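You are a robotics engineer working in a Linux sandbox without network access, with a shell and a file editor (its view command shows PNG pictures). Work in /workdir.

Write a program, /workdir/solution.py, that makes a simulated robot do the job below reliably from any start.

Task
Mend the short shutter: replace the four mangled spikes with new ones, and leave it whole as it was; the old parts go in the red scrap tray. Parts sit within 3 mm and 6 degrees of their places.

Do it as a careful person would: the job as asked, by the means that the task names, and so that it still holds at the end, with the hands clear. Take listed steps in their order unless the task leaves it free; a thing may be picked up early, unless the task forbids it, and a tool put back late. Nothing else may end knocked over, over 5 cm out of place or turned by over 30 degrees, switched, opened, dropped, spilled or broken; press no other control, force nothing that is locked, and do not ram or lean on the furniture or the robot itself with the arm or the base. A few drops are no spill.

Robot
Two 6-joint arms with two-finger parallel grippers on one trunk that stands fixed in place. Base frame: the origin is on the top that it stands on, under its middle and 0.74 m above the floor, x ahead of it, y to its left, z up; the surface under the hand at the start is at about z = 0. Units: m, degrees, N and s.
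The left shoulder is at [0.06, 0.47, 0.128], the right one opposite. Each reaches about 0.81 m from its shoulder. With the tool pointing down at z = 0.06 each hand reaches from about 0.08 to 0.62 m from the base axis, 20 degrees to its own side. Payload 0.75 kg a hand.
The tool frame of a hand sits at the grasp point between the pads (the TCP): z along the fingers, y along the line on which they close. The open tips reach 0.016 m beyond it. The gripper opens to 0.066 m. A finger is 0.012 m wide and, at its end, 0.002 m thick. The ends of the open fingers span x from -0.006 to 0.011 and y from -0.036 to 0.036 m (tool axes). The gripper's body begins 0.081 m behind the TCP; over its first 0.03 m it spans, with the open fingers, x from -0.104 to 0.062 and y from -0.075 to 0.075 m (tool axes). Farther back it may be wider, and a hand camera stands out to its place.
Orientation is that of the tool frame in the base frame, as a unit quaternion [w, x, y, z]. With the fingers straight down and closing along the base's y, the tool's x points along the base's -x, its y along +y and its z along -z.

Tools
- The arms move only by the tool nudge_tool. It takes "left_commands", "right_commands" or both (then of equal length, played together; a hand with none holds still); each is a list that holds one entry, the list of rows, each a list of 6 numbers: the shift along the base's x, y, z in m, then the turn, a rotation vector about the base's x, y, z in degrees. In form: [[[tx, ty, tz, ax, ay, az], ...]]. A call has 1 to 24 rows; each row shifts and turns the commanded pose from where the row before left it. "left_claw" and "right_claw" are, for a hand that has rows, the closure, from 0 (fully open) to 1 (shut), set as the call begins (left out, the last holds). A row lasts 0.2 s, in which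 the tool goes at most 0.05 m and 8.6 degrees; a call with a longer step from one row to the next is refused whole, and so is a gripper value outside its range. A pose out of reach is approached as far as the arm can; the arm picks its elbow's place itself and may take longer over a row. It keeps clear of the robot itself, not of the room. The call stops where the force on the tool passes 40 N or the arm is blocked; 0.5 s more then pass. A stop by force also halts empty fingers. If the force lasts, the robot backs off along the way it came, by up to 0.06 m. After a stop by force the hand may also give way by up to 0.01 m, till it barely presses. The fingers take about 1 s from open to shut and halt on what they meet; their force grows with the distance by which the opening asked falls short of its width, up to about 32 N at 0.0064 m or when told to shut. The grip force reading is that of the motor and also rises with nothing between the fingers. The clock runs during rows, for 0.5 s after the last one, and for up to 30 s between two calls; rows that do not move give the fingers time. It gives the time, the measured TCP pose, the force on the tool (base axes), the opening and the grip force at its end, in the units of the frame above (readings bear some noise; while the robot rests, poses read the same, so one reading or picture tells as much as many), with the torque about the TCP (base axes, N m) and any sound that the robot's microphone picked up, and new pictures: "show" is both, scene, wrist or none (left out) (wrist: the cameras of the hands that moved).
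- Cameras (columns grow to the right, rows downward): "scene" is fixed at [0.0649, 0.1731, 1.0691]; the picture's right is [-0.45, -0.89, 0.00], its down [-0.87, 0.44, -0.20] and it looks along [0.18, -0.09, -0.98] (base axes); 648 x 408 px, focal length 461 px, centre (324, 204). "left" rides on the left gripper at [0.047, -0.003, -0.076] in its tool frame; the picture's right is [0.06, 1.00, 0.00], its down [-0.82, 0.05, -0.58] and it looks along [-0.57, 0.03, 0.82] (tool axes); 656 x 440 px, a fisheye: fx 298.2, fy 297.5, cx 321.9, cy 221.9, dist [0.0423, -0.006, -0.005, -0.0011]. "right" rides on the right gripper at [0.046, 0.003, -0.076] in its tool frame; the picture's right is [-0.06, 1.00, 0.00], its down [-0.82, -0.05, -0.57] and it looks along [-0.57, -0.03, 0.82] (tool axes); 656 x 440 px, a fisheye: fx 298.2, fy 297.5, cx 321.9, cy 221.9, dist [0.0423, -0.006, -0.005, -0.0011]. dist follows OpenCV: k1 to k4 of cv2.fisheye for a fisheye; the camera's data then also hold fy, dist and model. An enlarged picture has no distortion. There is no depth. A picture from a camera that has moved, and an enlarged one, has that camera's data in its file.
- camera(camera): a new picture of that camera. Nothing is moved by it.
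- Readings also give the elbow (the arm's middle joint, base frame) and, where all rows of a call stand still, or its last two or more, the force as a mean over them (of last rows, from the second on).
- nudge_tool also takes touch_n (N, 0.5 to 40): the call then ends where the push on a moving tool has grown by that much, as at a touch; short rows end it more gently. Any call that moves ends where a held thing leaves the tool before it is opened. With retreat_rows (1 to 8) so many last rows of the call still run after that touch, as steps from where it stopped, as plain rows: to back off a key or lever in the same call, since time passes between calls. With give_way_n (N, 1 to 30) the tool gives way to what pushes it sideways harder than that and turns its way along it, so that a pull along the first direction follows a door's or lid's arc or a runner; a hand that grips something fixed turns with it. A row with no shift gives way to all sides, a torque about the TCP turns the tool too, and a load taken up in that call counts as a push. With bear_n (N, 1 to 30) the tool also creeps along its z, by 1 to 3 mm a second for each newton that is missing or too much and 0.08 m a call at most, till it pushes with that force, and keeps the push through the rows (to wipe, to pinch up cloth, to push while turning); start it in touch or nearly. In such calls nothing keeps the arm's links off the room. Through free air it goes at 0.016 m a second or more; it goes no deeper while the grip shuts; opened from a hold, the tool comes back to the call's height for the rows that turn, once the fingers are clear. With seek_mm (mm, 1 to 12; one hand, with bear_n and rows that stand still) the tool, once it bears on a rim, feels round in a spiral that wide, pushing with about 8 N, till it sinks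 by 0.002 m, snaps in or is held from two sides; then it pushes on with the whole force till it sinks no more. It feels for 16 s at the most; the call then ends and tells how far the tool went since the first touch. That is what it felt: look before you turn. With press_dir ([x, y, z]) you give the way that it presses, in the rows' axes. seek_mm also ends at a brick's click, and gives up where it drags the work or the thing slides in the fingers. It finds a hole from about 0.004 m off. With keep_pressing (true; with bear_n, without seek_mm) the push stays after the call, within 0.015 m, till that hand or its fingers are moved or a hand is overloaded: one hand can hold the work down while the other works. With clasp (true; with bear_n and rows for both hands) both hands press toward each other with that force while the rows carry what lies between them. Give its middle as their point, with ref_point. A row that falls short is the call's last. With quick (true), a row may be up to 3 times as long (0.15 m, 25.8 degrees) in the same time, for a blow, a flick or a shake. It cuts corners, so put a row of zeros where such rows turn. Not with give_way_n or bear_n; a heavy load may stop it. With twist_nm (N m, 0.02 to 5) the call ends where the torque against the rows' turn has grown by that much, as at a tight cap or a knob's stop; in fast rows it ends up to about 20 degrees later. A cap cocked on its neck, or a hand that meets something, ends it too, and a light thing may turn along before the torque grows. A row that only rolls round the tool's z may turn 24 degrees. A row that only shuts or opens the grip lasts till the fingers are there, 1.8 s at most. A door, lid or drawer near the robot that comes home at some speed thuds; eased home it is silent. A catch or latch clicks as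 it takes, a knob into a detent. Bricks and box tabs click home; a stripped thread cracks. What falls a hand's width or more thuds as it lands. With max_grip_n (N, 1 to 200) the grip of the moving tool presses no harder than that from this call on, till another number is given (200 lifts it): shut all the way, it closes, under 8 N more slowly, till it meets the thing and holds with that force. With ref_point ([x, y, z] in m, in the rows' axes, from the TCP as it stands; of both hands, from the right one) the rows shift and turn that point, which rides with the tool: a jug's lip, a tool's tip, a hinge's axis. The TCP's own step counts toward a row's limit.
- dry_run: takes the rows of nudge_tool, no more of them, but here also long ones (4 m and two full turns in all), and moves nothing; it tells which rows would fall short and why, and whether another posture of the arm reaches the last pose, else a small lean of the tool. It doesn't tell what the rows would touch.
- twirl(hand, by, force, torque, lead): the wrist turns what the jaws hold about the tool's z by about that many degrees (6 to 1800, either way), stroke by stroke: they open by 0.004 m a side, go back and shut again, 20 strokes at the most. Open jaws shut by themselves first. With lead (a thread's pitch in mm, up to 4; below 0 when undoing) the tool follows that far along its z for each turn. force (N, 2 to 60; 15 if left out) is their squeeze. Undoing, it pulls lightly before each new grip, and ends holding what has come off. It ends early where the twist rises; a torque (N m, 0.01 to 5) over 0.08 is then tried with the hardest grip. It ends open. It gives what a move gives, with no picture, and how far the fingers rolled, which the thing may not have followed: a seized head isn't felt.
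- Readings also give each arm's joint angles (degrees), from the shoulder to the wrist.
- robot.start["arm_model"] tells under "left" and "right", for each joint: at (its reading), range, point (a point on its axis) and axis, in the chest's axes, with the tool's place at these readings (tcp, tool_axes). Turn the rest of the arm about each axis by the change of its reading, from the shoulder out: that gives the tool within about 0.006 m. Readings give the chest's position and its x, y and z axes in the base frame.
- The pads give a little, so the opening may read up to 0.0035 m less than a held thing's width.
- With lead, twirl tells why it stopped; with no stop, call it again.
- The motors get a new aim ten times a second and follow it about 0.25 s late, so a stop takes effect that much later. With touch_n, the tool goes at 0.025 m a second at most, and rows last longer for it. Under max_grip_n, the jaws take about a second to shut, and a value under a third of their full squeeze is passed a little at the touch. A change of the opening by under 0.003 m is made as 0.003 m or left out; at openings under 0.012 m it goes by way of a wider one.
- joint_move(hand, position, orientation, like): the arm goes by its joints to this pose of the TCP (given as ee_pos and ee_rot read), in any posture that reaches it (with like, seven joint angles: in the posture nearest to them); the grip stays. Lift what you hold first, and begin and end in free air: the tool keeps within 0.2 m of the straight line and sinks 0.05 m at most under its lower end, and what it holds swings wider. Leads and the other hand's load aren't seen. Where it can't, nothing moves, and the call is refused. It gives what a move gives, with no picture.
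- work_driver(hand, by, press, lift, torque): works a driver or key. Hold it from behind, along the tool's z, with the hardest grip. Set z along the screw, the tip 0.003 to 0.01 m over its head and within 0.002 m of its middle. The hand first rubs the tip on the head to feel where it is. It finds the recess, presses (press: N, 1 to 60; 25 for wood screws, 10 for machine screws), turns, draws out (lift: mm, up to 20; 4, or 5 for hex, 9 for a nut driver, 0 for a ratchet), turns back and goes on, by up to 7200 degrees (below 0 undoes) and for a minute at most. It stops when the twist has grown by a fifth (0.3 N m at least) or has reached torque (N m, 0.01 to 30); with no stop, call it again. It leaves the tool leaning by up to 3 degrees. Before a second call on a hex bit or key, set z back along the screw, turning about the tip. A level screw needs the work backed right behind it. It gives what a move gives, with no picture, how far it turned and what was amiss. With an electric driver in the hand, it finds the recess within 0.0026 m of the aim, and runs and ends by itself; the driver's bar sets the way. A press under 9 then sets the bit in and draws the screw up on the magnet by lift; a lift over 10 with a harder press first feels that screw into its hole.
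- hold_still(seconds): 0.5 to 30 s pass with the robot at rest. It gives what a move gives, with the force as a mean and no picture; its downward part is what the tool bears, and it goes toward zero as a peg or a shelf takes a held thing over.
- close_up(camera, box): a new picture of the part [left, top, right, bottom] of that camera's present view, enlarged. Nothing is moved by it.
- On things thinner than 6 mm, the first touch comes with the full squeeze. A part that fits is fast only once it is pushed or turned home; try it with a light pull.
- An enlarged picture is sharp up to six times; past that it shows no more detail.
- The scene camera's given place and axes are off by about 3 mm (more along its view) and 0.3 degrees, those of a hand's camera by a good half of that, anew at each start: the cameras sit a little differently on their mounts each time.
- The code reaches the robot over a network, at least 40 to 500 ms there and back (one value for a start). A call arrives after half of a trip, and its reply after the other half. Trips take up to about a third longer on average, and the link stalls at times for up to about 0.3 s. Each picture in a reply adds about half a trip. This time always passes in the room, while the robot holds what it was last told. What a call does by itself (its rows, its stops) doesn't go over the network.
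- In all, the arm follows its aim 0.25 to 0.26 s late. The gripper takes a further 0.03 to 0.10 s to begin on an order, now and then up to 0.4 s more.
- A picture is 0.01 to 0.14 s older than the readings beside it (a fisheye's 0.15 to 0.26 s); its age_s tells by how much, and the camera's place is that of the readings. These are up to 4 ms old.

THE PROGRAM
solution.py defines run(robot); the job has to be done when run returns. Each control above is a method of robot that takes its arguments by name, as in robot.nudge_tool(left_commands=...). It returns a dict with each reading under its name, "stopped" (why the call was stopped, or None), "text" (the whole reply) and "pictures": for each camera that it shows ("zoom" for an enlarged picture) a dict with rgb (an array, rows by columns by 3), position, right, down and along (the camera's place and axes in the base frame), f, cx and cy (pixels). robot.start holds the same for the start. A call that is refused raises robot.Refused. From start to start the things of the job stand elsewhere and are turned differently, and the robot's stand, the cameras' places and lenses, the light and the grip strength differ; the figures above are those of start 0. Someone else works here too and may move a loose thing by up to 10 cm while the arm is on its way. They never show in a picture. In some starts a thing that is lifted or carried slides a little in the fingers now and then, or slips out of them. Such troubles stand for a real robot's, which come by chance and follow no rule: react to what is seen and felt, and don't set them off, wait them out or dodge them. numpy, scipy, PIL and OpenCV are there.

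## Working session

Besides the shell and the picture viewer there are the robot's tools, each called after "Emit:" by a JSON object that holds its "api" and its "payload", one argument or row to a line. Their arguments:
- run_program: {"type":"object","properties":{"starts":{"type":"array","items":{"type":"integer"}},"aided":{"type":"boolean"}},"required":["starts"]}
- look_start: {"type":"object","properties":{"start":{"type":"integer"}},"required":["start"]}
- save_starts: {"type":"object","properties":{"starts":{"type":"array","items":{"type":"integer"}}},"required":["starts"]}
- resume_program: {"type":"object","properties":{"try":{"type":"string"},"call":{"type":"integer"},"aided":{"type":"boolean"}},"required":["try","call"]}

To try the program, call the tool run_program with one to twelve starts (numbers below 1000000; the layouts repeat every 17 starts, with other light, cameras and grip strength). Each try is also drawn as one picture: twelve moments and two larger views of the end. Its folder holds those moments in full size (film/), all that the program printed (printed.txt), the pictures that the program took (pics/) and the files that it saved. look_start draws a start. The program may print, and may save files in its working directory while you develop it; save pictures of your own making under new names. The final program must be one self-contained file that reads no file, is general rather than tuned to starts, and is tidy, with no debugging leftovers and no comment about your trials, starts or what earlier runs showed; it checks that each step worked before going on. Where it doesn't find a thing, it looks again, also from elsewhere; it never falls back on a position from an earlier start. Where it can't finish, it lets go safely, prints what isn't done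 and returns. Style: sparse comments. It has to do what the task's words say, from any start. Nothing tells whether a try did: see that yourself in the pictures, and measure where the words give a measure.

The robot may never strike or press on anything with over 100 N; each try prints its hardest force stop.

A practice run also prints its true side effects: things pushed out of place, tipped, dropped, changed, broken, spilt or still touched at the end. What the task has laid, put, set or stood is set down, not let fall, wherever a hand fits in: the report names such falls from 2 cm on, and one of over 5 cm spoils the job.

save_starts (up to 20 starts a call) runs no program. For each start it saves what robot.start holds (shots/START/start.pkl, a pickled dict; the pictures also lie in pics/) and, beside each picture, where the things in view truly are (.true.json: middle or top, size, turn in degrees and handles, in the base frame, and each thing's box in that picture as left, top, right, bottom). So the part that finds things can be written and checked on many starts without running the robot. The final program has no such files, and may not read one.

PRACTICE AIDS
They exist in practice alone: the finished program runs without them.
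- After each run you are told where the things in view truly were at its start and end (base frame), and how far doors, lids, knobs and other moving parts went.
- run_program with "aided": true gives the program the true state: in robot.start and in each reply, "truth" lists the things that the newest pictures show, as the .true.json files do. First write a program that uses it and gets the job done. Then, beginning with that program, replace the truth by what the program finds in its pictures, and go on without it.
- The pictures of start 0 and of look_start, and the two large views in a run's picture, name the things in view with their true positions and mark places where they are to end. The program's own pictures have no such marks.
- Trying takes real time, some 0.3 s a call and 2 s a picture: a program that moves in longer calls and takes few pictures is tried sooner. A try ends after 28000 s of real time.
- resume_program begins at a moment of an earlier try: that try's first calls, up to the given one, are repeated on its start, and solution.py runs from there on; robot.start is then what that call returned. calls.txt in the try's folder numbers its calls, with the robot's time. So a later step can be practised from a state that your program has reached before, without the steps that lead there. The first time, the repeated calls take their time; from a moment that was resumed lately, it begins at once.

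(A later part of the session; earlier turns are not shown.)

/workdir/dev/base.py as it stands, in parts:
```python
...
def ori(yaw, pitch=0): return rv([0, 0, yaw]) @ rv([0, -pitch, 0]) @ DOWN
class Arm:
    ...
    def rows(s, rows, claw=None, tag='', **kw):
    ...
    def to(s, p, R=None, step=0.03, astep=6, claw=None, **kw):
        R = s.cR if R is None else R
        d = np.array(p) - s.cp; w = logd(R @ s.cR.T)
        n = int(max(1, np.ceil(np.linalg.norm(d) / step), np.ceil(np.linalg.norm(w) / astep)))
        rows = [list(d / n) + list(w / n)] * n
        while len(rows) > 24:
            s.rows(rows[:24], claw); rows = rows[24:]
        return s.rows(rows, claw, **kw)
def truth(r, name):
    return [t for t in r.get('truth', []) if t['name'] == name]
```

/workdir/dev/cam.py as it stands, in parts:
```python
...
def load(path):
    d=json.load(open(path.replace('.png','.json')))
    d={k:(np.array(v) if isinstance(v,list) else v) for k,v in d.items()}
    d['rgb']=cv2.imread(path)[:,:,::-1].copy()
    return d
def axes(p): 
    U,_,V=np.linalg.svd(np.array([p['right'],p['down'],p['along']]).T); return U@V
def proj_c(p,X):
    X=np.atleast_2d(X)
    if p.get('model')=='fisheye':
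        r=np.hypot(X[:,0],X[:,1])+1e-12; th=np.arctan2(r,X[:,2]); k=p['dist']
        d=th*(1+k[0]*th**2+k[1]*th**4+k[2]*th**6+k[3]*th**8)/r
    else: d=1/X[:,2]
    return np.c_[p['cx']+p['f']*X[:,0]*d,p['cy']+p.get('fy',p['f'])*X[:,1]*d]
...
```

View /workdir/pics/a.png

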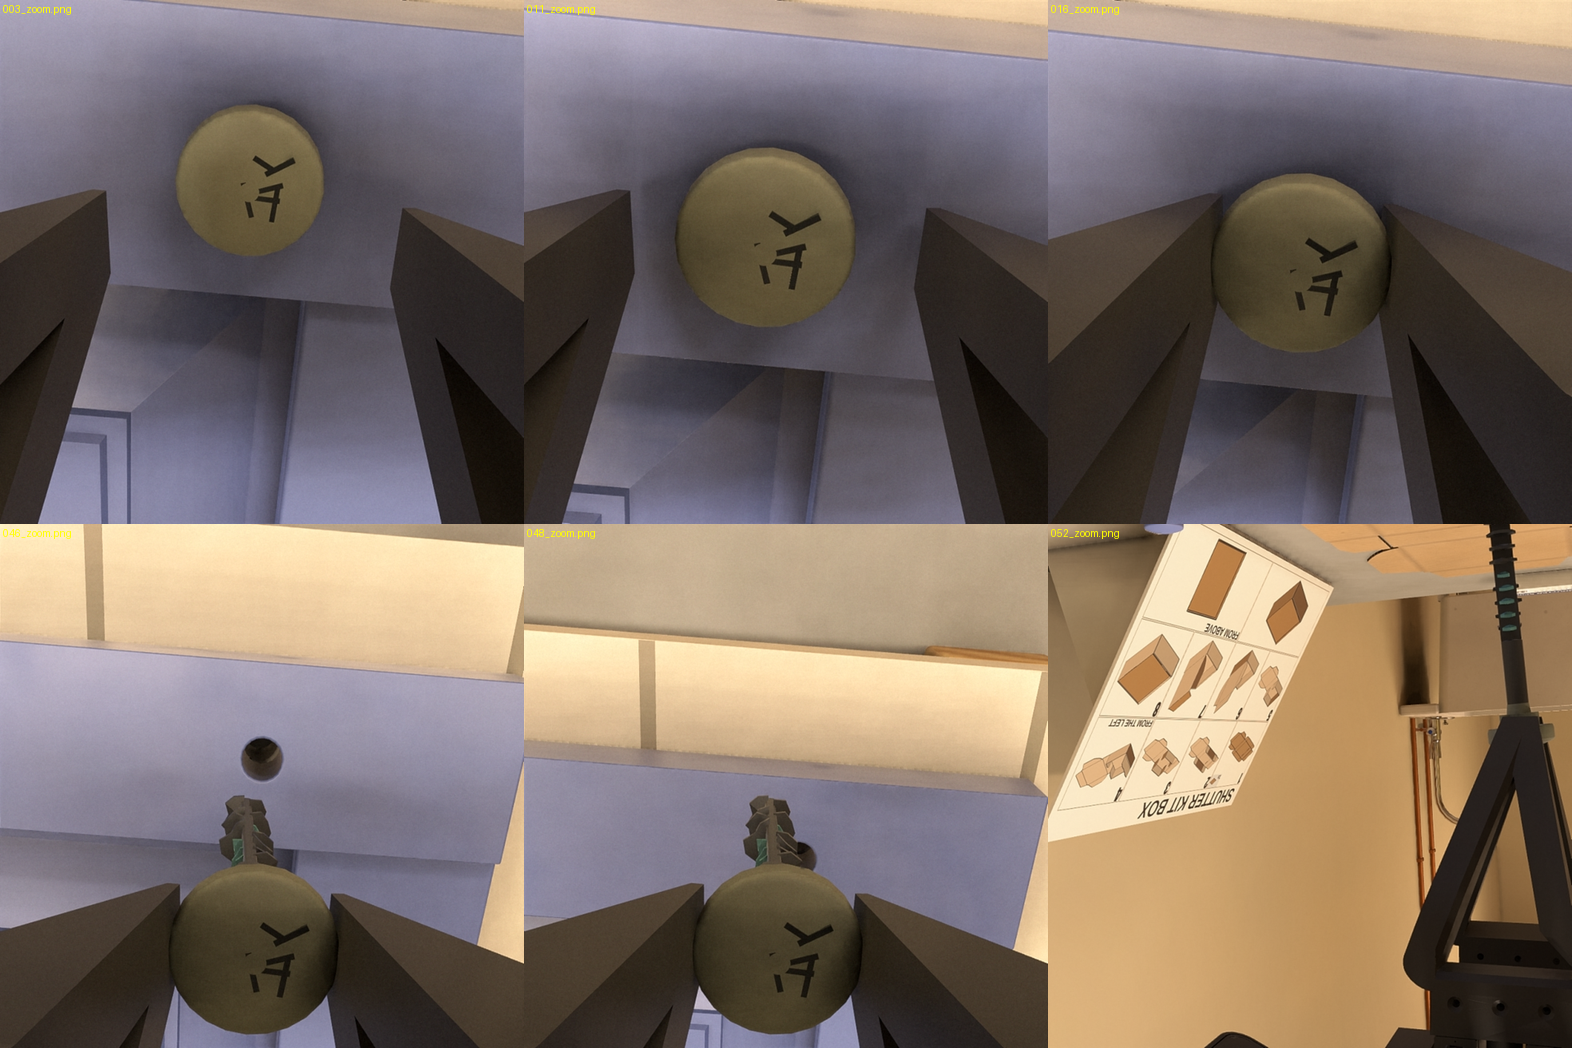

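```bash
cd /workdir; cat dev/base.py > solution.py; cat >> solution.py <<'EOF'
def run(robot):
    rng = np.random.default_rng(1)
    log = []
    L = Arm(robot, 'left'); Rr = Arm(robot, 'right')
    sc = truth(robot.start, 'short shutter')[0]['centre']
    for A, sg, O in ((L, 1, Rr), (Rr, -1, L)):
        sh = np.array([0.06, 0.47 * sg])
        O.r = A.r if A is L else O.r
        O.to([0.3, -0.42 * sg, 0.27], ori(0))
        A.r = O.r
        n = 0
        while n < 22:
            p = np.array([rng.uniform(0.18, 0.44), sc[1] + rng.uniform(-0.16, 0.16), rng.uniform(0.14, 0.24)])
            d = p[:2] - sh; yaw = np.degrees(np.arctan2(d[1], d[0])); th = rng.uniform(-5, 45)
            R = ori(yaw + rng.uniform(-25, 25), th)
            w = p - 0.2 * R[:, 2]
            if np.linalg.norm(w - [*sh, 0.128]) > 0.595: continue
            n += 1
            A.to(p, R)
            r = A.rows([[0] * 6] * 2, show='wrist')
            log.append(dict(side=A.side, r=r, cp=A.cp, cR=A.cR))
    pickle.dump((robot.start, log), open('calib.pkl', 'wb'))
EOF
```

```text
(no output)
```

Emit:
{"api": "run_program", "payload": {
  "starts": [0,11],
  "aided": true
}}

```text
start 0: the program ran to its end; ended at 139 s after 90 calls; force stops 0; side effects: none; picture: runs/005_start0/film.png
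truly, at the start (base frame, m): short shutter middle [0.348, 0.1, 0.067], turned -90.0 degrees; blue spike middle [0.252, 0.382, 0.045], turned -94.0 degrees; blue spike middle [0.301, 0.378, 0.045], turned -94.0 degrees; blue spike middle [0.353, 0.374, 0.045], turned -94.0 degrees; blue spike middle [0.407, 0.37, 0.045], turned -94.0 degrees; mangled spike middle [0.258, 0.24, 0.046], turned -90.0 degrees; mangled spike middle [0.438, 0.24, 0.046], turned -90.0 degrees; mangled spike middle [0.258, -0.04, 0.046], turned -90.0 degrees; mangled spike middle [0.438, -0.04, 0.046], turned -90.0 degrees; spike tray top [0.325, -0.214, 0.004], turned -78.0 degrees; tank cover middle [0.433, -0.425, 0.02], turned -90.0 degrees; thumb nut middle [0.288, -0.452, 0.008], turned -90.0 degrees; thumb nut middle [0.288, -0.51, 0.008], turned -90.0 degrees; thumb nut middle [0.288, -0.394, 0.008], turned -90.0 degrees; paint tank middle [0.328, -0.645, 0.071], turned -90.0 degrees; thumb nut middle [0.288, -0.336, 0.008], turned -90.0 degrees
truly, at the end (base frame, m): short shutter middle [0.348, 0.1, 0.067], turned -90.0 degrees; blue spike middle [0.252, 0.382, 0.045], turned -94.0 degrees; blue spike middle [0.301, 0.378, 0.045], turned -94.0 degrees; blue spike middle [0.353, 0.374, 0.045], turned -94.0 degrees; blue spike middle [0.407, 0.37, 0.045], turned -94.0 degrees; mangled spike middle [0.258, 0.24, 0.046], turned -90.0 degrees; mangled spike middle [0.438, 0.24, 0.046], turned -90.0 degrees; mangled spike middle [0.258, -0.04, 0.046], turned -90.0 degrees; mangled spike middle [0.438, -0.04, 0.046], turned -90.0 degrees; spike tray top [0.325, -0.214, 0.004], turned -78.0 degrees; drilled block middle [0.328, 0.376, 0.02], turned -94.0 degrees; flat brown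 box inner wall middle [0.303, 0.546, 0.002], turned to -0.0 degrees (shut 90.0, open 0.0); flat brown box wall top middle [0.303, 0.575, 0.002], turned to -0.0 degrees (shut 90.0, open 0.0); leaflet middle [0.626, 0.125, 0.133], turned -88.0 degrees; flat brown box front wall middle [0.303, 0.605, 0.002], turned to -0.0 degrees (shut 90.0, open 0.0); flat brown box left front ear middle [0.19, 0.606, 0.002], turned to -0.0 degrees (shut 90.0, open 0.0)
truly, parts that move: flat brown box inner wall turns from 90 (shut) to 0 (open) degrees: -0 at the start, -0 to -0 on the way, -0 at the end; flat brown box wall top turns from 90 (shut) to 0 (open) degrees: -0 at the start, -0 to -0 on the way, -0 at the end; flat brown box front wall turns from 90 (shut) to 0 (open) degrees: -0 at the start, -0 to -0 on the way, -0 at the end; flat brown box left front ear turns from 90 (shut) to 0 (open) degrees: -0 at the start, -0 to -0 on the way, -0 at the end; flat brown box right front ear turns from 90 (shut) to 0 (open) degrees: -0 at the start, -0 to -0 on the way, -0 at the end
12.8, 4.3] gap 0.0661 0.1 None
 right t 114.7 p [0.2158 0.0575 0.1715] err mm [ 1.4335 -6.2538 -2.4195] deg [-0.6  0.3 -0.4] F [-4.3, -13.1, -1.6] gap 0.0661 0.1 None
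 right t 115.8 p [0.2159 0.059  0.1718] err mm [ 1.5335 -4.7538 -2.1195] deg [-0.5  0.2 -0.4] F [-3.8, -12.8, -0.9] gap 0.0661 0.2 None
 right t 117.6 p [ 0.3001 -0.0297  0.1847] err mm [ -1.0426   0.8315 -18.4752] deg [-2.1  0.5  0.5] F [0.6, -0.3, -7.8] gap 0.0661 0.0 None
 right t 118.7 p [ 0.301  -0.0301  0.186 ] err mm [ -0.1426   0.4315 -17.1752] deg [-2.2  0.4  0. ] F [0.4, 2.1, -5.7] gap 0.0661 0.0 None
 right t 120.7 p [ 0.2232 -0.0498  0.1378] err mm [ 0.6272  2.5556 -8.7563] deg [-1.2  0.7  0.1] F [4.3, 12.0, -1.5] gap 0.0661 0.1 None
 right t 121.8 p [ 0.2226 -0.0503  0.1372] err mm [ 0.0272  2.0556 -9.3563] deg [-1.   0.8 -0.1] F [4.2, 11.5, -0.7] gap 0.0661 0.0 None
 right t 124.2 p [ 0.2376 -0.0149  0.2376] err mm [ 2.6364  0.9967 -0.775 ] deg [ 0.3 -0.4 -0.1] F [-8.7, -21.3, -11.2] gap 0.0661 0.1 None
 right t 125.3 p [ 0.2377 -0.014   0.2385] err mm [2.7364 1.8967 0.125 ] deg [-0.  -0.2  0. ] F [-3.1, -9.6, -4.2] gap 0.0661 0.0 None
 right t 127.2 p [0.3063 0.0615 0.2036] err mm [0.147  1.0849 1.2906] deg [-0.1 -0.1  0.2] F [1.9, 3.5, 6.1] gap 0.0661 0.1 None
 right t 128.2 p [0.3066 0.0622 0.2028] err mm [0.447  1.7849 0.4906] deg [ 0.  -0.2  0.2] F [-1.3, -4.4, 1.9] gap 0.0661 0.0 None
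 right t 130.1 p [ 0.4005 -0.0384  0.2029] err mm [  3.8954   5.0643 -19.8595] deg [-1.4  1.4 -0.1] F [12.6, 12.4, 3.9] gap 0.0661 0.1 None
 right t 131.2 p [ 0.4003 -0.0382  0.204 ] err mm [  3.6954   5.2643 -18.7595] deg [-1.2  1.5  0.2] F [12.5, 13.9, 4.2] gap 0.0661 0.0 None
 right t 132.7 p [ 0.3548 -0.0112  0.1805] err mm [ 2.0557 -2.5996 -3.6929] deg [ 0.  -0.1 -0.1] F [-10.3, -15.8, -6.3] gap 0.0661 0.0 None
 right t 133.7 p [ 0.3549 -0.0112  0.1806] err mm [ 2.1557 -2.5996 -3.5929] deg [-0.1 -0.2 -0.1] F [-9.9, -14.8, -5.6] gap 0.0661 0.0 None
 right t 135.2 p [ 0.2963 -0.0167  0.2222] err mm [  5.1107   4.0918 -14.3828] deg [-1.6  0.8 -0.5] F [9.1, 13.7, 4.9] gap 0.0661 0.0 None
 right t 136.2 p [ 0.2953 -0.017   0.2223] err mm [  4.1107   3.7918 -14.2828] deg [-1.6  0.8 -0.5] F [8.7, 14.0, 4.7] gap 0.0661 0.0 None
 right t 138.1 p [0.3037 0.1386 0.1732] err mm [-0.2203 -6.031  -5.2015] deg [-1.   0.4 -0.1] F [-5.4, -17.8, -3.1] gap 0.0661 0.0 None
 right t 139.1 p [0.3045 0.1401 0.1733] err mm [ 0.5797 -4.531  -5.1015] deg [-0.8  0.1 -0.2] F [-4.5, -13.2, -1.2] gap 0.0661 0.1 None

start 11: the program ran to its end; ended at 148 s after 90 calls; force stops 0; side effects: none; picture: runs/005_start11/film.png
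truly, at the start (base frame, m): short shutter middle [0.348, 0.0, 0.067], turned -90.0 degrees; blue spike middle [0.256, 0.347, 0.045], turned -92.0 degrees; blue spike middle [0.306, 0.345, 0.045], turned -92.0 degrees; blue spike middle [0.358, 0.343, 0.045], turned -92.0 degrees; blue spike middle [0.412, 0.341, 0.045], turned -92.0 degrees; mangled spike middle [0.258, 0.14, 0.046], turned -90.0 degrees; mangled spike middle [0.438, 0.14, 0.046], turned -90.0 degrees; mangled spike middle [0.258, -0.14, 0.046], turned -90.0 degrees; mangled spike middle [0.438, -0.14, 0.046], turned -90.0 degrees; spike tray top [0.366, -0.333, 0.004], turned -93.0 degrees; drilled block middle [0.333, 0.344, 0.02], turned -92.0 degrees; flat brown box inner wall middle [0.303, 0.446, 0.002], turned to -0.0 degrees (shut 90.0, open 0.0); flat brown box wall top middle [0.303, 0.475, 0.002], turned to -0.0 degrees (shut 90.0, open 0.0); flat brown box front wall middle [0.303, 0.505, 0.002], turned to -0.0 degrees (shut 90.0, open 0.0); flat brown box right front ear middle [0.416, 0.506, 0.002], turned to -0.0 degrees (shut 90.0, open 0.0); leaflet middle [0.628, 0.012, 0.133], turned -88.0 degrees
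truly, at the end (base frame, m): short shutter middle [0.348, 0.0, 0.067], turned -90.0 degrees; blue spike middle [0.256, 0.347, 0.045], turned -92.0 degrees; blue spike middle [0.306, 0.345, 0.045], turned -92.0 degrees; blue spike middle [0.358, 0.343, 0.045], turned -92.0 degrees; blue spike middle [0.412, 0.341, 0.045], turned -92.0 degrees; mangled spike middle [0.258, 0.14, 0.046], turned -90.0 degrees; mangled spike middle [0.438, 0.14, 0.046], turned -90.0 degrees; mangled spike middle [0.258, -0.14, 0.046], turned -90.0 degrees; mangled spike middle [0.438, -0.14, 0.046], turned -90.0 degrees; spike tray top [0.366, -0.333, 0.004], turned -93.0 degrees; drilled block middle [0.333, 0.344, 0.02], turned -92.0 degrees; flat brown box inner wall middle [0.303, 0.446, 0.002], turned to -0.0 degrees (shut 90.0, open 0.0); flat brown box wall top middle [0.303, 0.475, 0.002], turned to -0.0 degrees (shut 90.0, open 0.0); flat brown box front wall middle [0.303, 0.505, 0.002], turned to -0.0 degrees (shut 90.0, open 0.0); red scrap tray middle [0.366, -0.333, 0.014], turned -93.0 degrees; flat brown box left front ear middle [0.19, 0.506, 0.002], turned to -0.0 degrees (shut 90.0, open 0.0)
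truly, parts that move: flat brown box inner wall turns from 90 (shut) to 0 (open) degrees: -0 at the start, -0 to -0 on the way, -0 at the end; flat brown box wall top turns from 90 (shut) to 0 (open) degrees: -0 at the start, -0 to -0 on the way, -0 at the end; flat brown box front wall turns from 90 (shut) to 0 (open) degrees: -0 at the start, -0 to -0 on the way, -0 at the end; flat brown box right front ear turns from 90 (shut) to 0 (open) degrees: -0 at the start, -0 to -0 on the way, -0 at the end; flat brown box left front ear turns from 90 (shut) to 0 (open) degrees: -0 at the start, -0 to -0 on the way, -0 at the end
2  4.5866] deg [ 0.6  0.5 -0.1] F [-12.3, -16.3, -6.7] gap 0.066 0.0 None
 right t 122.2 p [0.2315 0.0108 0.1761] err mm [ 1.6323 -1.0311 -9.0039] deg [-1.9  1.8  0.7] F [8.5, 13.8, 1.2] gap 0.066 0.0 None
 right t 123.3 p [0.2311 0.011  0.1761] err mm [ 1.2323 -0.8311 -9.0039] deg [-1.6  1.8  0.8] F [8.3, 13.8, 0.8] gap 0.066 0.1 None
 right t 126.0 p [0.3848 0.0515 0.2246] err mm [-2.302  -3.408   0.0977] deg [0.3 0.5 1. ] F [-8.2, -18.5, -6.2] gap 0.066 0.0 None
 right t 127.1 p [0.3855 0.0524 0.2247] err mm [-1.602  -2.508   0.1977] deg [0.3 0.5 0.8] F [-7.8, -18.0, -6.6] gap 0.066 0.0 None
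 right t 129.6 p [ 0.2109 -0.0463  0.1436] err mm [ 0.1926 -1.5844 -5.7587] deg [-1.2  1.2  0. ] F [3.5, 14.1, 0.6] gap 0.066 0.0 None
 right t 130.7 p [ 0.2101 -0.0464  0.1444] err mm [-0.6074 -1.6844 -4.9587] deg [-1.1  1.2  0.2] F [5.6, 14.2, 1.2] gap 0.066 0.0 None
 right t 132.0 p [ 0.2465 -0.0695  0.1466] err mm [-2.2283 -1.765  -3.1716] deg [-1.3  1.5  0.9] F [5.5, 12.4, 1.1] gap 0.066 0.0 None
 right t 133.1 p [ 0.2467 -0.07    0.1462] err mm [-2.0283 -2.265  -3.5716] deg [-1.4  1.6  0.9] F [6.9, 12.9, 0.3] gap 0.066 0.0 None
 right t 135.2 p [ 0.3341 -0.1517  0.1741] err mm [-3.5921 -2.5946 -8.8464] deg [-0.6  1.7  1.3] F [0.0, 0.9, -8.4] gap 0.066 0.1 None
 right t 136.2 p [ 0.3346 -0.1519  0.1749] err mm [-3.0921 -2.7946 -8.0464] deg [-0.6  1.7  1.2] F [1.1, 1.4, -8.0] gap 0.066 0.2 None
 right t 138.3 p [ 0.2777 -0.1585  0.1538] err mm [-2.571  -4.8469  5.6142] deg [0.5 0.5 0. ] F [-6.5, -10.8, -4.1] gap 0.066 0.1 None
 right t 139.3 p [ 0.2771 -0.1577  0.1538] err mm [-3.171  -4.0469  5.6142] deg [0.7 0.8 0.2] F [-6.9, -8.7, -4.2] gap 0.066 0.0 None
 right t 141.1 p [ 0.1969 -0.1313  0.236 ] err mm [ 0.8198 -1.0574 -0.3182] deg [-1.   1.5  0.5] F [4.2, 11.0, 5.3] gap 0.066 0.0 None
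 right t 142.1 p [ 0.1964 -0.1316  0.2364] err mm [ 0.3198 -1.3574  0.0818] deg [-0.9  1.1  0.6] F [3.7, 8.3, 3.4] gap 0.066 0.1 None
 right t 143.7 p [ 0.2125 -0.044   0.1785] err mm [-1.8665 -7.7538  4.5805] deg [-0.4  0.9  0.3] F [-3.2, -10.9, -1.1] gap 0.066 0.2 None
 right t 144.7 p [ 0.2124 -0.0424  0.1785] err mm [-1.9665 -6.1538  4.5805] deg [-0.3  1.   0.4] F [-3.7, -11.1, -1.1] gap 0.066 0.1 None
 right t 146.9 p [ 0.2963 -0.1328  0.1978] err mm [-4.8426 -2.2685 -5.3752] deg [-0.5  1.   0.9] F [-1.5, -1.8, -7.8] gap 0.066 0.1 None
 right t 147.9 p [ 0.2971 -0.1336  0.1991] err mm [-4.0426 -3.0685 -4.0752] deg [-0.6  1.   0.8] F [-1.0, -1.8, -7.6] gap 0.066 0.0 None
```

```bash
cd /workdir; ls runs/005_start0 runs/005_start11 | tr '\n' ' '; cat > dev/kin.py <<'EOF'
import numpy as np, pickle
from scipy.spatial.transform import Rotation as Rot
J=[0,1,3,4,5,6]
def qR(q): return Rot.from_quat([q[1], q[2], q[3], q[0]]).as_matrix()
def logd(R): return np.degrees(Rot.from_matrix(R).as_rotvec())
class Kin:
    def __init__(s,start,side):
        m=start['arm_model'][side]
        s.at=np.array(m['at'])[J]; s.pt=np.array(m['point'])[J]+start['chest position']; s.ax=np.array(m['axis'])[J]
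        s.ax/=np.linalg.norm(s.ax,axis=1)[:,None]
        s.tcp=np.array(m['tcp'])+start['chest position']
        U,_,V=np.linalg.svd(np.array(m['tool_axes']).T); s.R0=U@V
    def fk(s,q,full=False):
        R=np.eye(3);t=np.zeros(3);P=[];A=[]
        for i in range(6):
            p=R@s.pt[i]+t;a=R@s.ax[i];P.append(p);A.append(a)
            Q=Rot.from_rotvec(a*np.radians(q[i]-s.at[i])).as_matrix()
            R=Q@R;t=Q@(t-p)+p
        if full: return R@s.tcp+t,R@s.R0,np.array(P),np.array(A)
        return R@s.tcp+t,R@s.R0
    def jac(s,q):
        p,R,P,A=s.fk(q,True)
        return p,R,np.r_[np.cross(A,p-P).T,A.T]
    def ik(s,p,R,q):
        q=np.array(q,float)
        for _ in range(30):
            p0,R0,Jm=s.jac(q)
            e=np.r_[p-p0,Rot.from_matrix(R@R0.T).as_rotvec()]
            q+=np.degrees(np.linalg.solve(Jm.T@Jm+1e-6*np.eye(6),Jm.T@e))
        return q
EOF
cd dev; python3 -c "
from kin import *
np.set_printoptions(precision=2, suppress=True, linewidth=160)
for run in ['005_start0','005_start11']:
  st,log=pickle.load(open(f'../runs/{run}/calib.pkl','rb'))
  for side in ['left','right']:
    K=Kin(st,side); E=[];prev=None;D=[]
    for e in log:
        if e['side']!=side: continue
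        r=e['r'];q=np.array(r[side+'_joint angles'])[J]
        p,R=K.fk(q); E.append(np.r_[1000*(p-r[side+'_ee_pos']),logd(R@qR(r[side+'_ee_rot']).T)])
        qc=K.ik(e['cp'],e['cR'],q); qm=K.ik(np.array(r[side+'_ee_pos']),qR(r[side+'_ee_rot']),q)
        if prev is not None: D.append(np.r_[qc-qm,qm-prev])
        if prev is not None and run=='005_start0' and side=='left': print(qc-qm,np.round(qm-prev),np.round(qm))
        prev=qm
    D=np.array(D)
    print(run,side,np.mean(E,0),np.std(E,0))
    for j in range(6):
        a=D[D[:,6+j]>3,j];b=D[D[:,6+j]<-3,j]
        print('   j',j,'+ %.2f %.2f  - %.2f %.2f'%(a.mean(),a.std(),b.mean(),b.std()))
"
```

```text
runs/005_start0: calib.pkl calls.txt film film.png pics printed.txt solution.py  runs/005_start11: calib.pkl calls.txt film film.png pics printed.txt solution.py [ 0.28  0.8  -0.81 -0.9   0.02  0.21] [  7.  11. -21. -11.  31.  -1.] [ 43. -14. 117.  14.  58. -35.]
[ 0.17  0.56 -0.91 -0.78 -0.29  0.98] [  3.  17. -13.  -2. -17.  15.] [ 45.   3. 104.  12.  41. -20.]
[ 0.04  0.42 -1.69 -0.41  1.01  0.02] [ 18.  33. -58. -10.  53.   8.] [ 64.  37.  46.   1.  93. -12.]
[-0.19 -1.71 -0.59  0.45  0.31 -0.45] [ -1. -22.  46. -35. -53.  62.] [ 62.  15.  92. -33.  40.  49.]
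[-0.53  0.87 -1.74  0.08  1.14 -0.57] [-12.   5. -17.  32.  42. -25.] [50. 20. 75. -1. 82. 25.]
[ 0.18 -1.71  0.08 -0.09 -0.06 -0.  ] [ 14.  -1.   4.  -4. -31. -16.] [64. 19. 78. -5. 51.  9.]
[-0.06 -1.5   0.04 -0.03  0.52  0.24] [-21. -17.  17.   2.  25.   9.] [43.  2. 96. -3. 76. 18.]
[ 0.15  0.72 -1.87 -0.03  1.49 -0.06] [ 12.  13. -22.   2.  13.  -2.] [56. 15. 74. -1. 89. 16.]
[ 0.32 -1.33 -0.2  -1.37 -0.04  1.49] [-19. -21.  46.  22. -52. -52.] [ 37.  -6. 119.  22.  37. -36.]
[ 0.3  -0.2  -0.58 -0.71  0.64  0.85] [ 23. -30.  12. -19.   9.  32.] [ 60. -37. 132.   3.  46.  -4.]
[ 0.09  0.47 -1.94 -0.16  1.34  0.16] [ 14.  57. -59. -15.  12.  28.] [ 74.  21.  73. -12.  58.  24.]
[-0.21 -1.47 -1.18  0.54  1.1  -0.68] [  0. -11.  20. -10.  -8.  16.] [ 74.   9.  93. -22.  50.  40.]
[-0.32 -1.33 -0.74  0.07  0.5  -0.39] [ -6.  -9.   1.  21.  22. -34.] [68.  0. 94. -2. 72.  6.]
[-0.22 -0.61  0.02  0.11 -0.12  0.03] [ 10. -23.  27. -20. -19.  31.] [ 78. -23. 120. -21.  53.  37.]
[-0.15  0.85 -1.69 -0.19  1.16 -0.14] [-20.  61. -84.  20.  48. -20.] [ 58.  37.  36.  -1. 101.  17.]
[ 0.07 -0.68 -0.04 -0.44  0.02 -0.02] [  3. -55.  87.   5. -40. -29.] [ 61. -17. 124.   3.  61. -12.]
[ 0.41  0.63 -2.15 -0.46  1.56  0.33] [  5.  47. -69.  -6.  21.  24.] [66. 29. 55. -3. 82. 12.]
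[-0.23 -1.66 -0.4  -0.36  0.49  0.33] [ -9. -19.  30.  -6. -20.   9.] [57. 10. 84. -9. 62. 21.]
[ 0.29 -1.53 -0.06 -2.45 -0.12  2.61] [ -4. -18.  42.  46. -38. -69.] [ 53.  -8. 126.  37.  25. -48.]
[ 0.09  0.11 -0.77 -0.25  0.63  0.34] [ 19.  24. -38. -46.  20.  65.] [72. 16. 88. -9. 44. 17.]
[ 0.07 -1.37 -0.46 -0.8   1.03  0.68] [ -3. -16.  18.  12.   3. -21.] [ 69.  -0. 106.   3.  47.  -4.]
005_start0 left [ 0.14 -0.12  0.12 -0.02  0.02 -0.02] [0.27 0.21 0.39 0.07 0.05 0.05]
   j 0 + 0.14 0.16  - -0.08 0.27
   j 1 + 0.60 0.23  - -1.22 0.47
   j 2 + -0.30 0.36  - -1.51 0.50
   j 3 + -0.73 0.85  - -0.20 0.42
   j 4 + 0.91 0.46  - 0.14 0.41
   j 5 + 0.19 0.46  - 0.46 1.02
005_start0 right [ 0.12 -0.04  0.17  0.02 -0.    0.  ] [0.29 0.15 0.43 0.07 0.05 0.06]
   j 0 + 0.21 0.20  - -0.07 0.13
   j 1 + 0.17 0.55  - -1.77 0.42
   j 2 + 0.04 0.88  - -0.65 1.00
   j 3 + -0.08 0.24  - 0.35 0.25
   j 4 + 0.34 0.58  - 0.04 0.45
   j 5 + -0.09 0.29  - -0.06 0.23
005_start11 left [ 0.07 -0.23  0.17 -0.01 -0.01  0.01] [0.31 0.21 0.35 0.06 0.05 0.06]
   j 0 + 0.48 0.23  - 0.29 0.23
   j 1 + 0.55 0.36  - -1.30 0.37
   j 2 + -0.18 0.45  - -1.15 0.70
   j 3 + -1.10 0.68  - -0.84 0.55
   j 4 + 0.49 0.55  - -0.32 0.49
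   j 5 + 0.87 0.61  - 1.06 0.74
005_start11 right [ 0.01 -0.22 -0.01 -0.    0.01  0.  ] [0.24 0.26 0.36 0.05 0.06 0.06]
   j 0 + 0.59 0.16  - 0.42 0.23
   j 1 + 1.13 0.24  - -0.75 0.51
   j 2 + 0.38 0.59  - -0.97 0.81
   j 3 + -1.25 0.29  - -1.64 0.69
   j 4 + 0.02 0.71  - -1.36 0.68
   j 5 + 1.69 0.97  - 1.09 0.81
```

```bash
cd /workdir/dev; cat > fit0.py <<'EOF'
from cam import *
from kin import *
from scipy.ndimage import map_coordinates
from scipy.optimize import least_squares
def blueness(rgb):
    f=rgb.astype(np.float32)+4
    return (f[...,2]-0.5*(f[...,0]+f[...,1]))/f.sum(2)
HX,HY,Z0,Z1=0.11,0.2,0.056,0.077
def sil_points(c,cam,n=60):
    P=[];N=[]
    for ax,h,o in((0,HX,HY),(1,HY,HX)):
        for sg in(-1,1):
            z=Z0 if sg*(cam[ax]-c[ax])>h else Z1
            t=np.linspace(-o+0.004,o-0.004,int(o/0.002))
            p=np.zeros((len(t),3));p[:,ax]=c[ax]+sg*h;p[:,1-ax]=c[1-ax]+t;p[:,2]=z
            nn=np.zeros_like(p);nn[:,ax]=sg
            P.append(p);N.append(nn)
    return np.vstack(P),np.vstack(N)
def fit(p,c,verbose=False):
    B=cv2.GaussianBlur(blueness(p['rgb']),(0,0),0.8); V=p['rgb'].max(2).astype(np.float32)
    pos0,R0=p['position'].copy(),axes(p); x=np.zeros(6)
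    H,W=B.shape
    def pr(x,P): return proj_c(p,(P-pos0-x[:3])@(Rot.from_rotvec(x[3:]).as_matrix()@R0))
    for rad in (45,30,15,6,3):
        P,N=sil_points(c,pos0+x[:3]); T=np.cross(N,[0,0,1])
        u=pr(x,P); t=pr(x,P+1e-4*T)-u; t/=np.linalg.norm(t,axis=1)[:,None]; n=np.c_[t[:,1],-t[:,0]]
        n*=np.sign(((pr(x,P+1e-4*N)-u)*n).sum(1))[:,None]
        s=np.arange(-rad-4,rad+4.01,0.5)
        S=u[:,None]+s[None,:,None]*n[:,None]
        b=map_coordinates(B,[S[...,1],S[...,0]],order=1,cval=np.nan); v=map_coordinates(V,[S[...,1],S[...,0]],order=1,cval=0)
        k=6
        inn,out=b[:,:-2*k],b[:,2*k:]
        ok=(inn>0.03)&(out<-0.02)&(v[:,2*k:]>80)&(v[:,:-2*k]>35)
        # edge position: strongest change in colour
        F=p['rgb'].astype(np.float32); G=cv2.GaussianBlur(F[...,0]+F[...,1]-1.2*F[...,2],(0,0),0.7)
        g=map_coordinates(G,[S[...,1],S[...,0]],order=1)
        d=(g[:,k+1:g.shape[1]-k+1]-g[:,k-1:-k-1]); d2=np.where(ok,d,0)
        i=d2.argmax(1); good=(d2.max(1)>3)&(i>0)&(i<d.shape[1]-1); i=np.clip(i,1,d.shape[1]-2); a=np.arange(len(i))
        den=d[a,i-1]-2*d[a,i]+d[a,i+1]; off=np.clip(0.5*(d[a,i-1]-d[a,i+1])/np.where(den<0,den,-1e9),-1,1)
        m=u+(s[i+k]+0.5*off)[:,None]*n
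        Pg,mg,ng=P[good],m[good],n[good]
        def res(x): return np.r_[((pr(x,Pg)-mg)*ng).sum(1),x[:3]/0.02*max(1,rad/5),x[3:]/0.1*max(1,rad/5)]
        sol=least_squares(res,x,loss='soft_l1' if rad>6 else 'cauchy',f_scale=max(0.5,rad/10),x_scale=[.001]*3+[.01]*3); x=sol.x
    r=res(x)[:-6]
    cov=np.linalg.inv(sol.jac.T@sol.jac)
    return x,r,mg,np.sqrt(np.diag(cov))
if __name__=='__main__':
    np.set_printoptions(precision=1, suppress=True, linewidth=160)
    out={}
    for run,c in [('005_start0',[0.348,0.1]),('005_start11',[0.348,0.0])]:
        st,log=pickle.load(open(f'../runs/{run}/calib.pkl','rb'))
        for k,e in enumerate(log):
            p=e['r']['pictures'][e['side']]
            x,r,m,sd=fit(p,c)
            out[run,k]=(x,sd,len(r),np.median(abs(r)))
            if k%3==0:print(run,k,e['side'],x[:3]*1000,np.degrees(x[3:]),len(r),'%.2f'%np.median(abs(r)),sd[:3]*1000,np.degrees(sd[3:]))
    pickle.dump(out,open('fit0.pkl','wb'))
EOF
python3 fit0.py
```

```text
005_start0 0 left [0.1 6.2 3.4] [-1.9  1.3  1.8] 174 0.09 [0.7 0.3 0.8] [0.1 0.2 0.1]
005_start0 3 left [ 2.4 -0.3  2.4] [-1.   2.3 -0.1] 103 0.10 [2.  1.7 1. ] [0.3 0.5 0.2]
005_start0 6 left [2.3 1.8 2.7] [-0.9  2.3  0.7] 107 0.12 [5.5 4.8 1.2] [0.8 1.  1. ]
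005_start0 9 left [1.1 4.  3.8] [-1.9  1.5  1.7] 172 0.10 [1.9 0.5 0.6] [0.1 0.5 0.1]
005_start0 12 left [-4.6  6.6  6.4] [-0.2  2.7  0.8] 113 0.16 [2.1 4.1 2.6] [0.3 0.6 0.5]
005_start0 15 left [-58.4 -47.9  -8.5] [ 7.2 -9.2  6.5] 152 0.10 [3.2 2.3 2.8] [0.3 0.8 0.3]
005_start0 18 left [8.1 3.1 6.9] [-1.1  4.2  0.6] 141 0.11 [3.6 3.3 1.3] [0.6 0.6 0.5]
005_start0 21 left [-7.   2.3  6.2] [-0.5  2.2  1.2] 93 0.15 [0.9 5.4 2.3] [0.5 0.4 0.3]
005_start0 24 right [15.2 44.9 -6.8] [-1.   2.8  0.1] 92 0.11 [11.2 34.7  8.4] [4.9 1.8 3.7]
005_start0 27 right [2.2 2.9 3.2] [2.1 0.9 2.3] 154 0.08 [1.9 1.9 0.6] [0.2 0.4 0.1]
005_start0 30 right [-11.9  -9.6   9.6] [1.3 2.  1.5] 113 0.18 [2.1 7.1 2.9] [0.6 0.4 0.5]
005_start0 33 right [ 4.1 -5.   2.6] [2.6 2.5 2.5] 157 0.19 [1.1 0.6 1.5] [0.2 0.3 0.2]
005_start0 36 right [ 7.8 -3.4  9.8] [1.  3.9 1.5] 197 0.12 [4.7 0.7 5.4] [0.1 1.5 0.1]
005_start0 39 right [ 3.  -4.   4.2] [1.1 2.  2.4] 180 0.15 [1.1 1.4 0.8] [0.2 0.3 0.1]
005_start0 42 right [1.6 5.3 3.2] [2.1 0.8 1.6] 198 0.10 [2.  2.1 1.2] [0.1 0.5 0.1]
005_start11 0 left [6.8 8.5 2.9] [ 3.5 -0.6 -5.7] 165 0.18 [1.3 0.4 1.2] [0.1 0.4 0.1]
005_start11 3 left [  4.2 -19.6  -7.6] [ 7.  -3.8 -0.4] 106 0.23 [1.3 3.4 0.9] [0.4 0.3 0.4]
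005_start11 6 left [18.8  8.3  8.9] [ 3.3  3.7 -4.9] 185 0.11 [5.4 0.6 1.4] [0.1 1.3 0.1]
005_start11 9 left [ 15.4  77.9 -39.9] [-12.9  -1.   -6.7] 101 0.17 [1.4 5.1 1.6] [0.4 0.3 0.3]
005_start11 12 left [2.6 8.8 7. ] [ 3.  -1.5 -5.7] 151 0.16 [1.2 1.3 2.4] [0.2 0.4 0.2]
005_start11 15 left [-0.8  5.1  1.8] [ 3.7 -3.1 -4. ] 53 0.14 [1.7 3.9 2.8] [0.6 0.6 0.5]
005_start11 18 left [5.9 8.6 8.5] [ 4.3 -1.3 -3.7] 177 0.19 [2.2 2.6 2.3] [0.2 0.6 0.2]
005_start11 21 left [ 9.5 -5.  -5.3] [ 3.5 -0.1 -5. ] 108 0.14 [0.5 2.3 0.5] [0.3 0.2 0.1]
005_start11 24 right [-5.4 -1.2  1.6] [ 1.5  0.1 -1.8] 179 0.07 [1.4 1.3 0.5] [0.2 0.3 0.1]
005_start11 27 right [ 0.6 -3.9  5.9] [ 2.5  2.6 -0.3] 70 0.13 [3.2 2.4 2.3] [0.2 0.7 0.6]
005_start11 30 right [-0.9  0.5  2.9] [ 1.4  1.4 -1.8] 162 0.12 [2.2 1.7 0.8] [0.2 0.5 0.1]
005_start11 33 right [-7.3 -2.4 -0.5] [ 1.7 -0.4 -1.7] 170 0.15 [4.5 0.4 2.9] [0.1 1.3 0.1]
005_start11 36 right [24.2 -3.3 -8.3] [5.3 5.3 1.2] 101 0.15 [2.3 2.2 0.5] [0.3 0.6 0.2]
005_start11 39 right [-0.9  0.6  5.3] [ 1.9  1.6 -1.6] 178 0.13 [1.2 0.5 1.3] [0.1 0.4 0.1]
005_start11 42 right [-14.6  -8.5   6.5] [ 2.1  1.2 -0.8] 110 0.29 [4.9 9.6 3.3] [0.6 0.7 1. ]
```

```bash
cd /workdir/dev; cat > rect0.py <<'EOF'
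from fit0 import *
out=pickle.load(open('fit0.pkl','rb'))
st,log=pickle.load(open(f'../runs/005_start0/calib.pkl','rb'))
c=[0.348,0.1]
ims=[]
for k in (0,39):
    e=log[k];p=dict(e['r']['pictures'][e['side']]);x=out['005_start0',k][0]
    R=Rot.from_rotvec(x[3:]).as_matrix()@axes(p);pos=p['position']+x[:3]
    print(pos)
    X,Y=np.meshgrid(np.arange(0.15,-0.15,-0.0004),np.arange(0.25,-0.25,-0.0004),indexing='ij')
    P=np.c_[X.ravel()+c[0],Y.ravel()+c[1],np.full(X.size,0.077)]
    u=proj_c(p,(P-pos)@R).reshape(*X.shape,2).astype(np.float32)
    ims.append(cv2.remap(p['rgb'],u[...,0],u[...,1],cv2.INTER_CUBIC))
cv2.imwrite('../pics/a.png',np.vstack(ims)[:,:,::-1])
EOF
python3 rect0.py
```

```text
[0.2567 0.3156 0.1852]
[0.2555 0.0143 0.2624]
```

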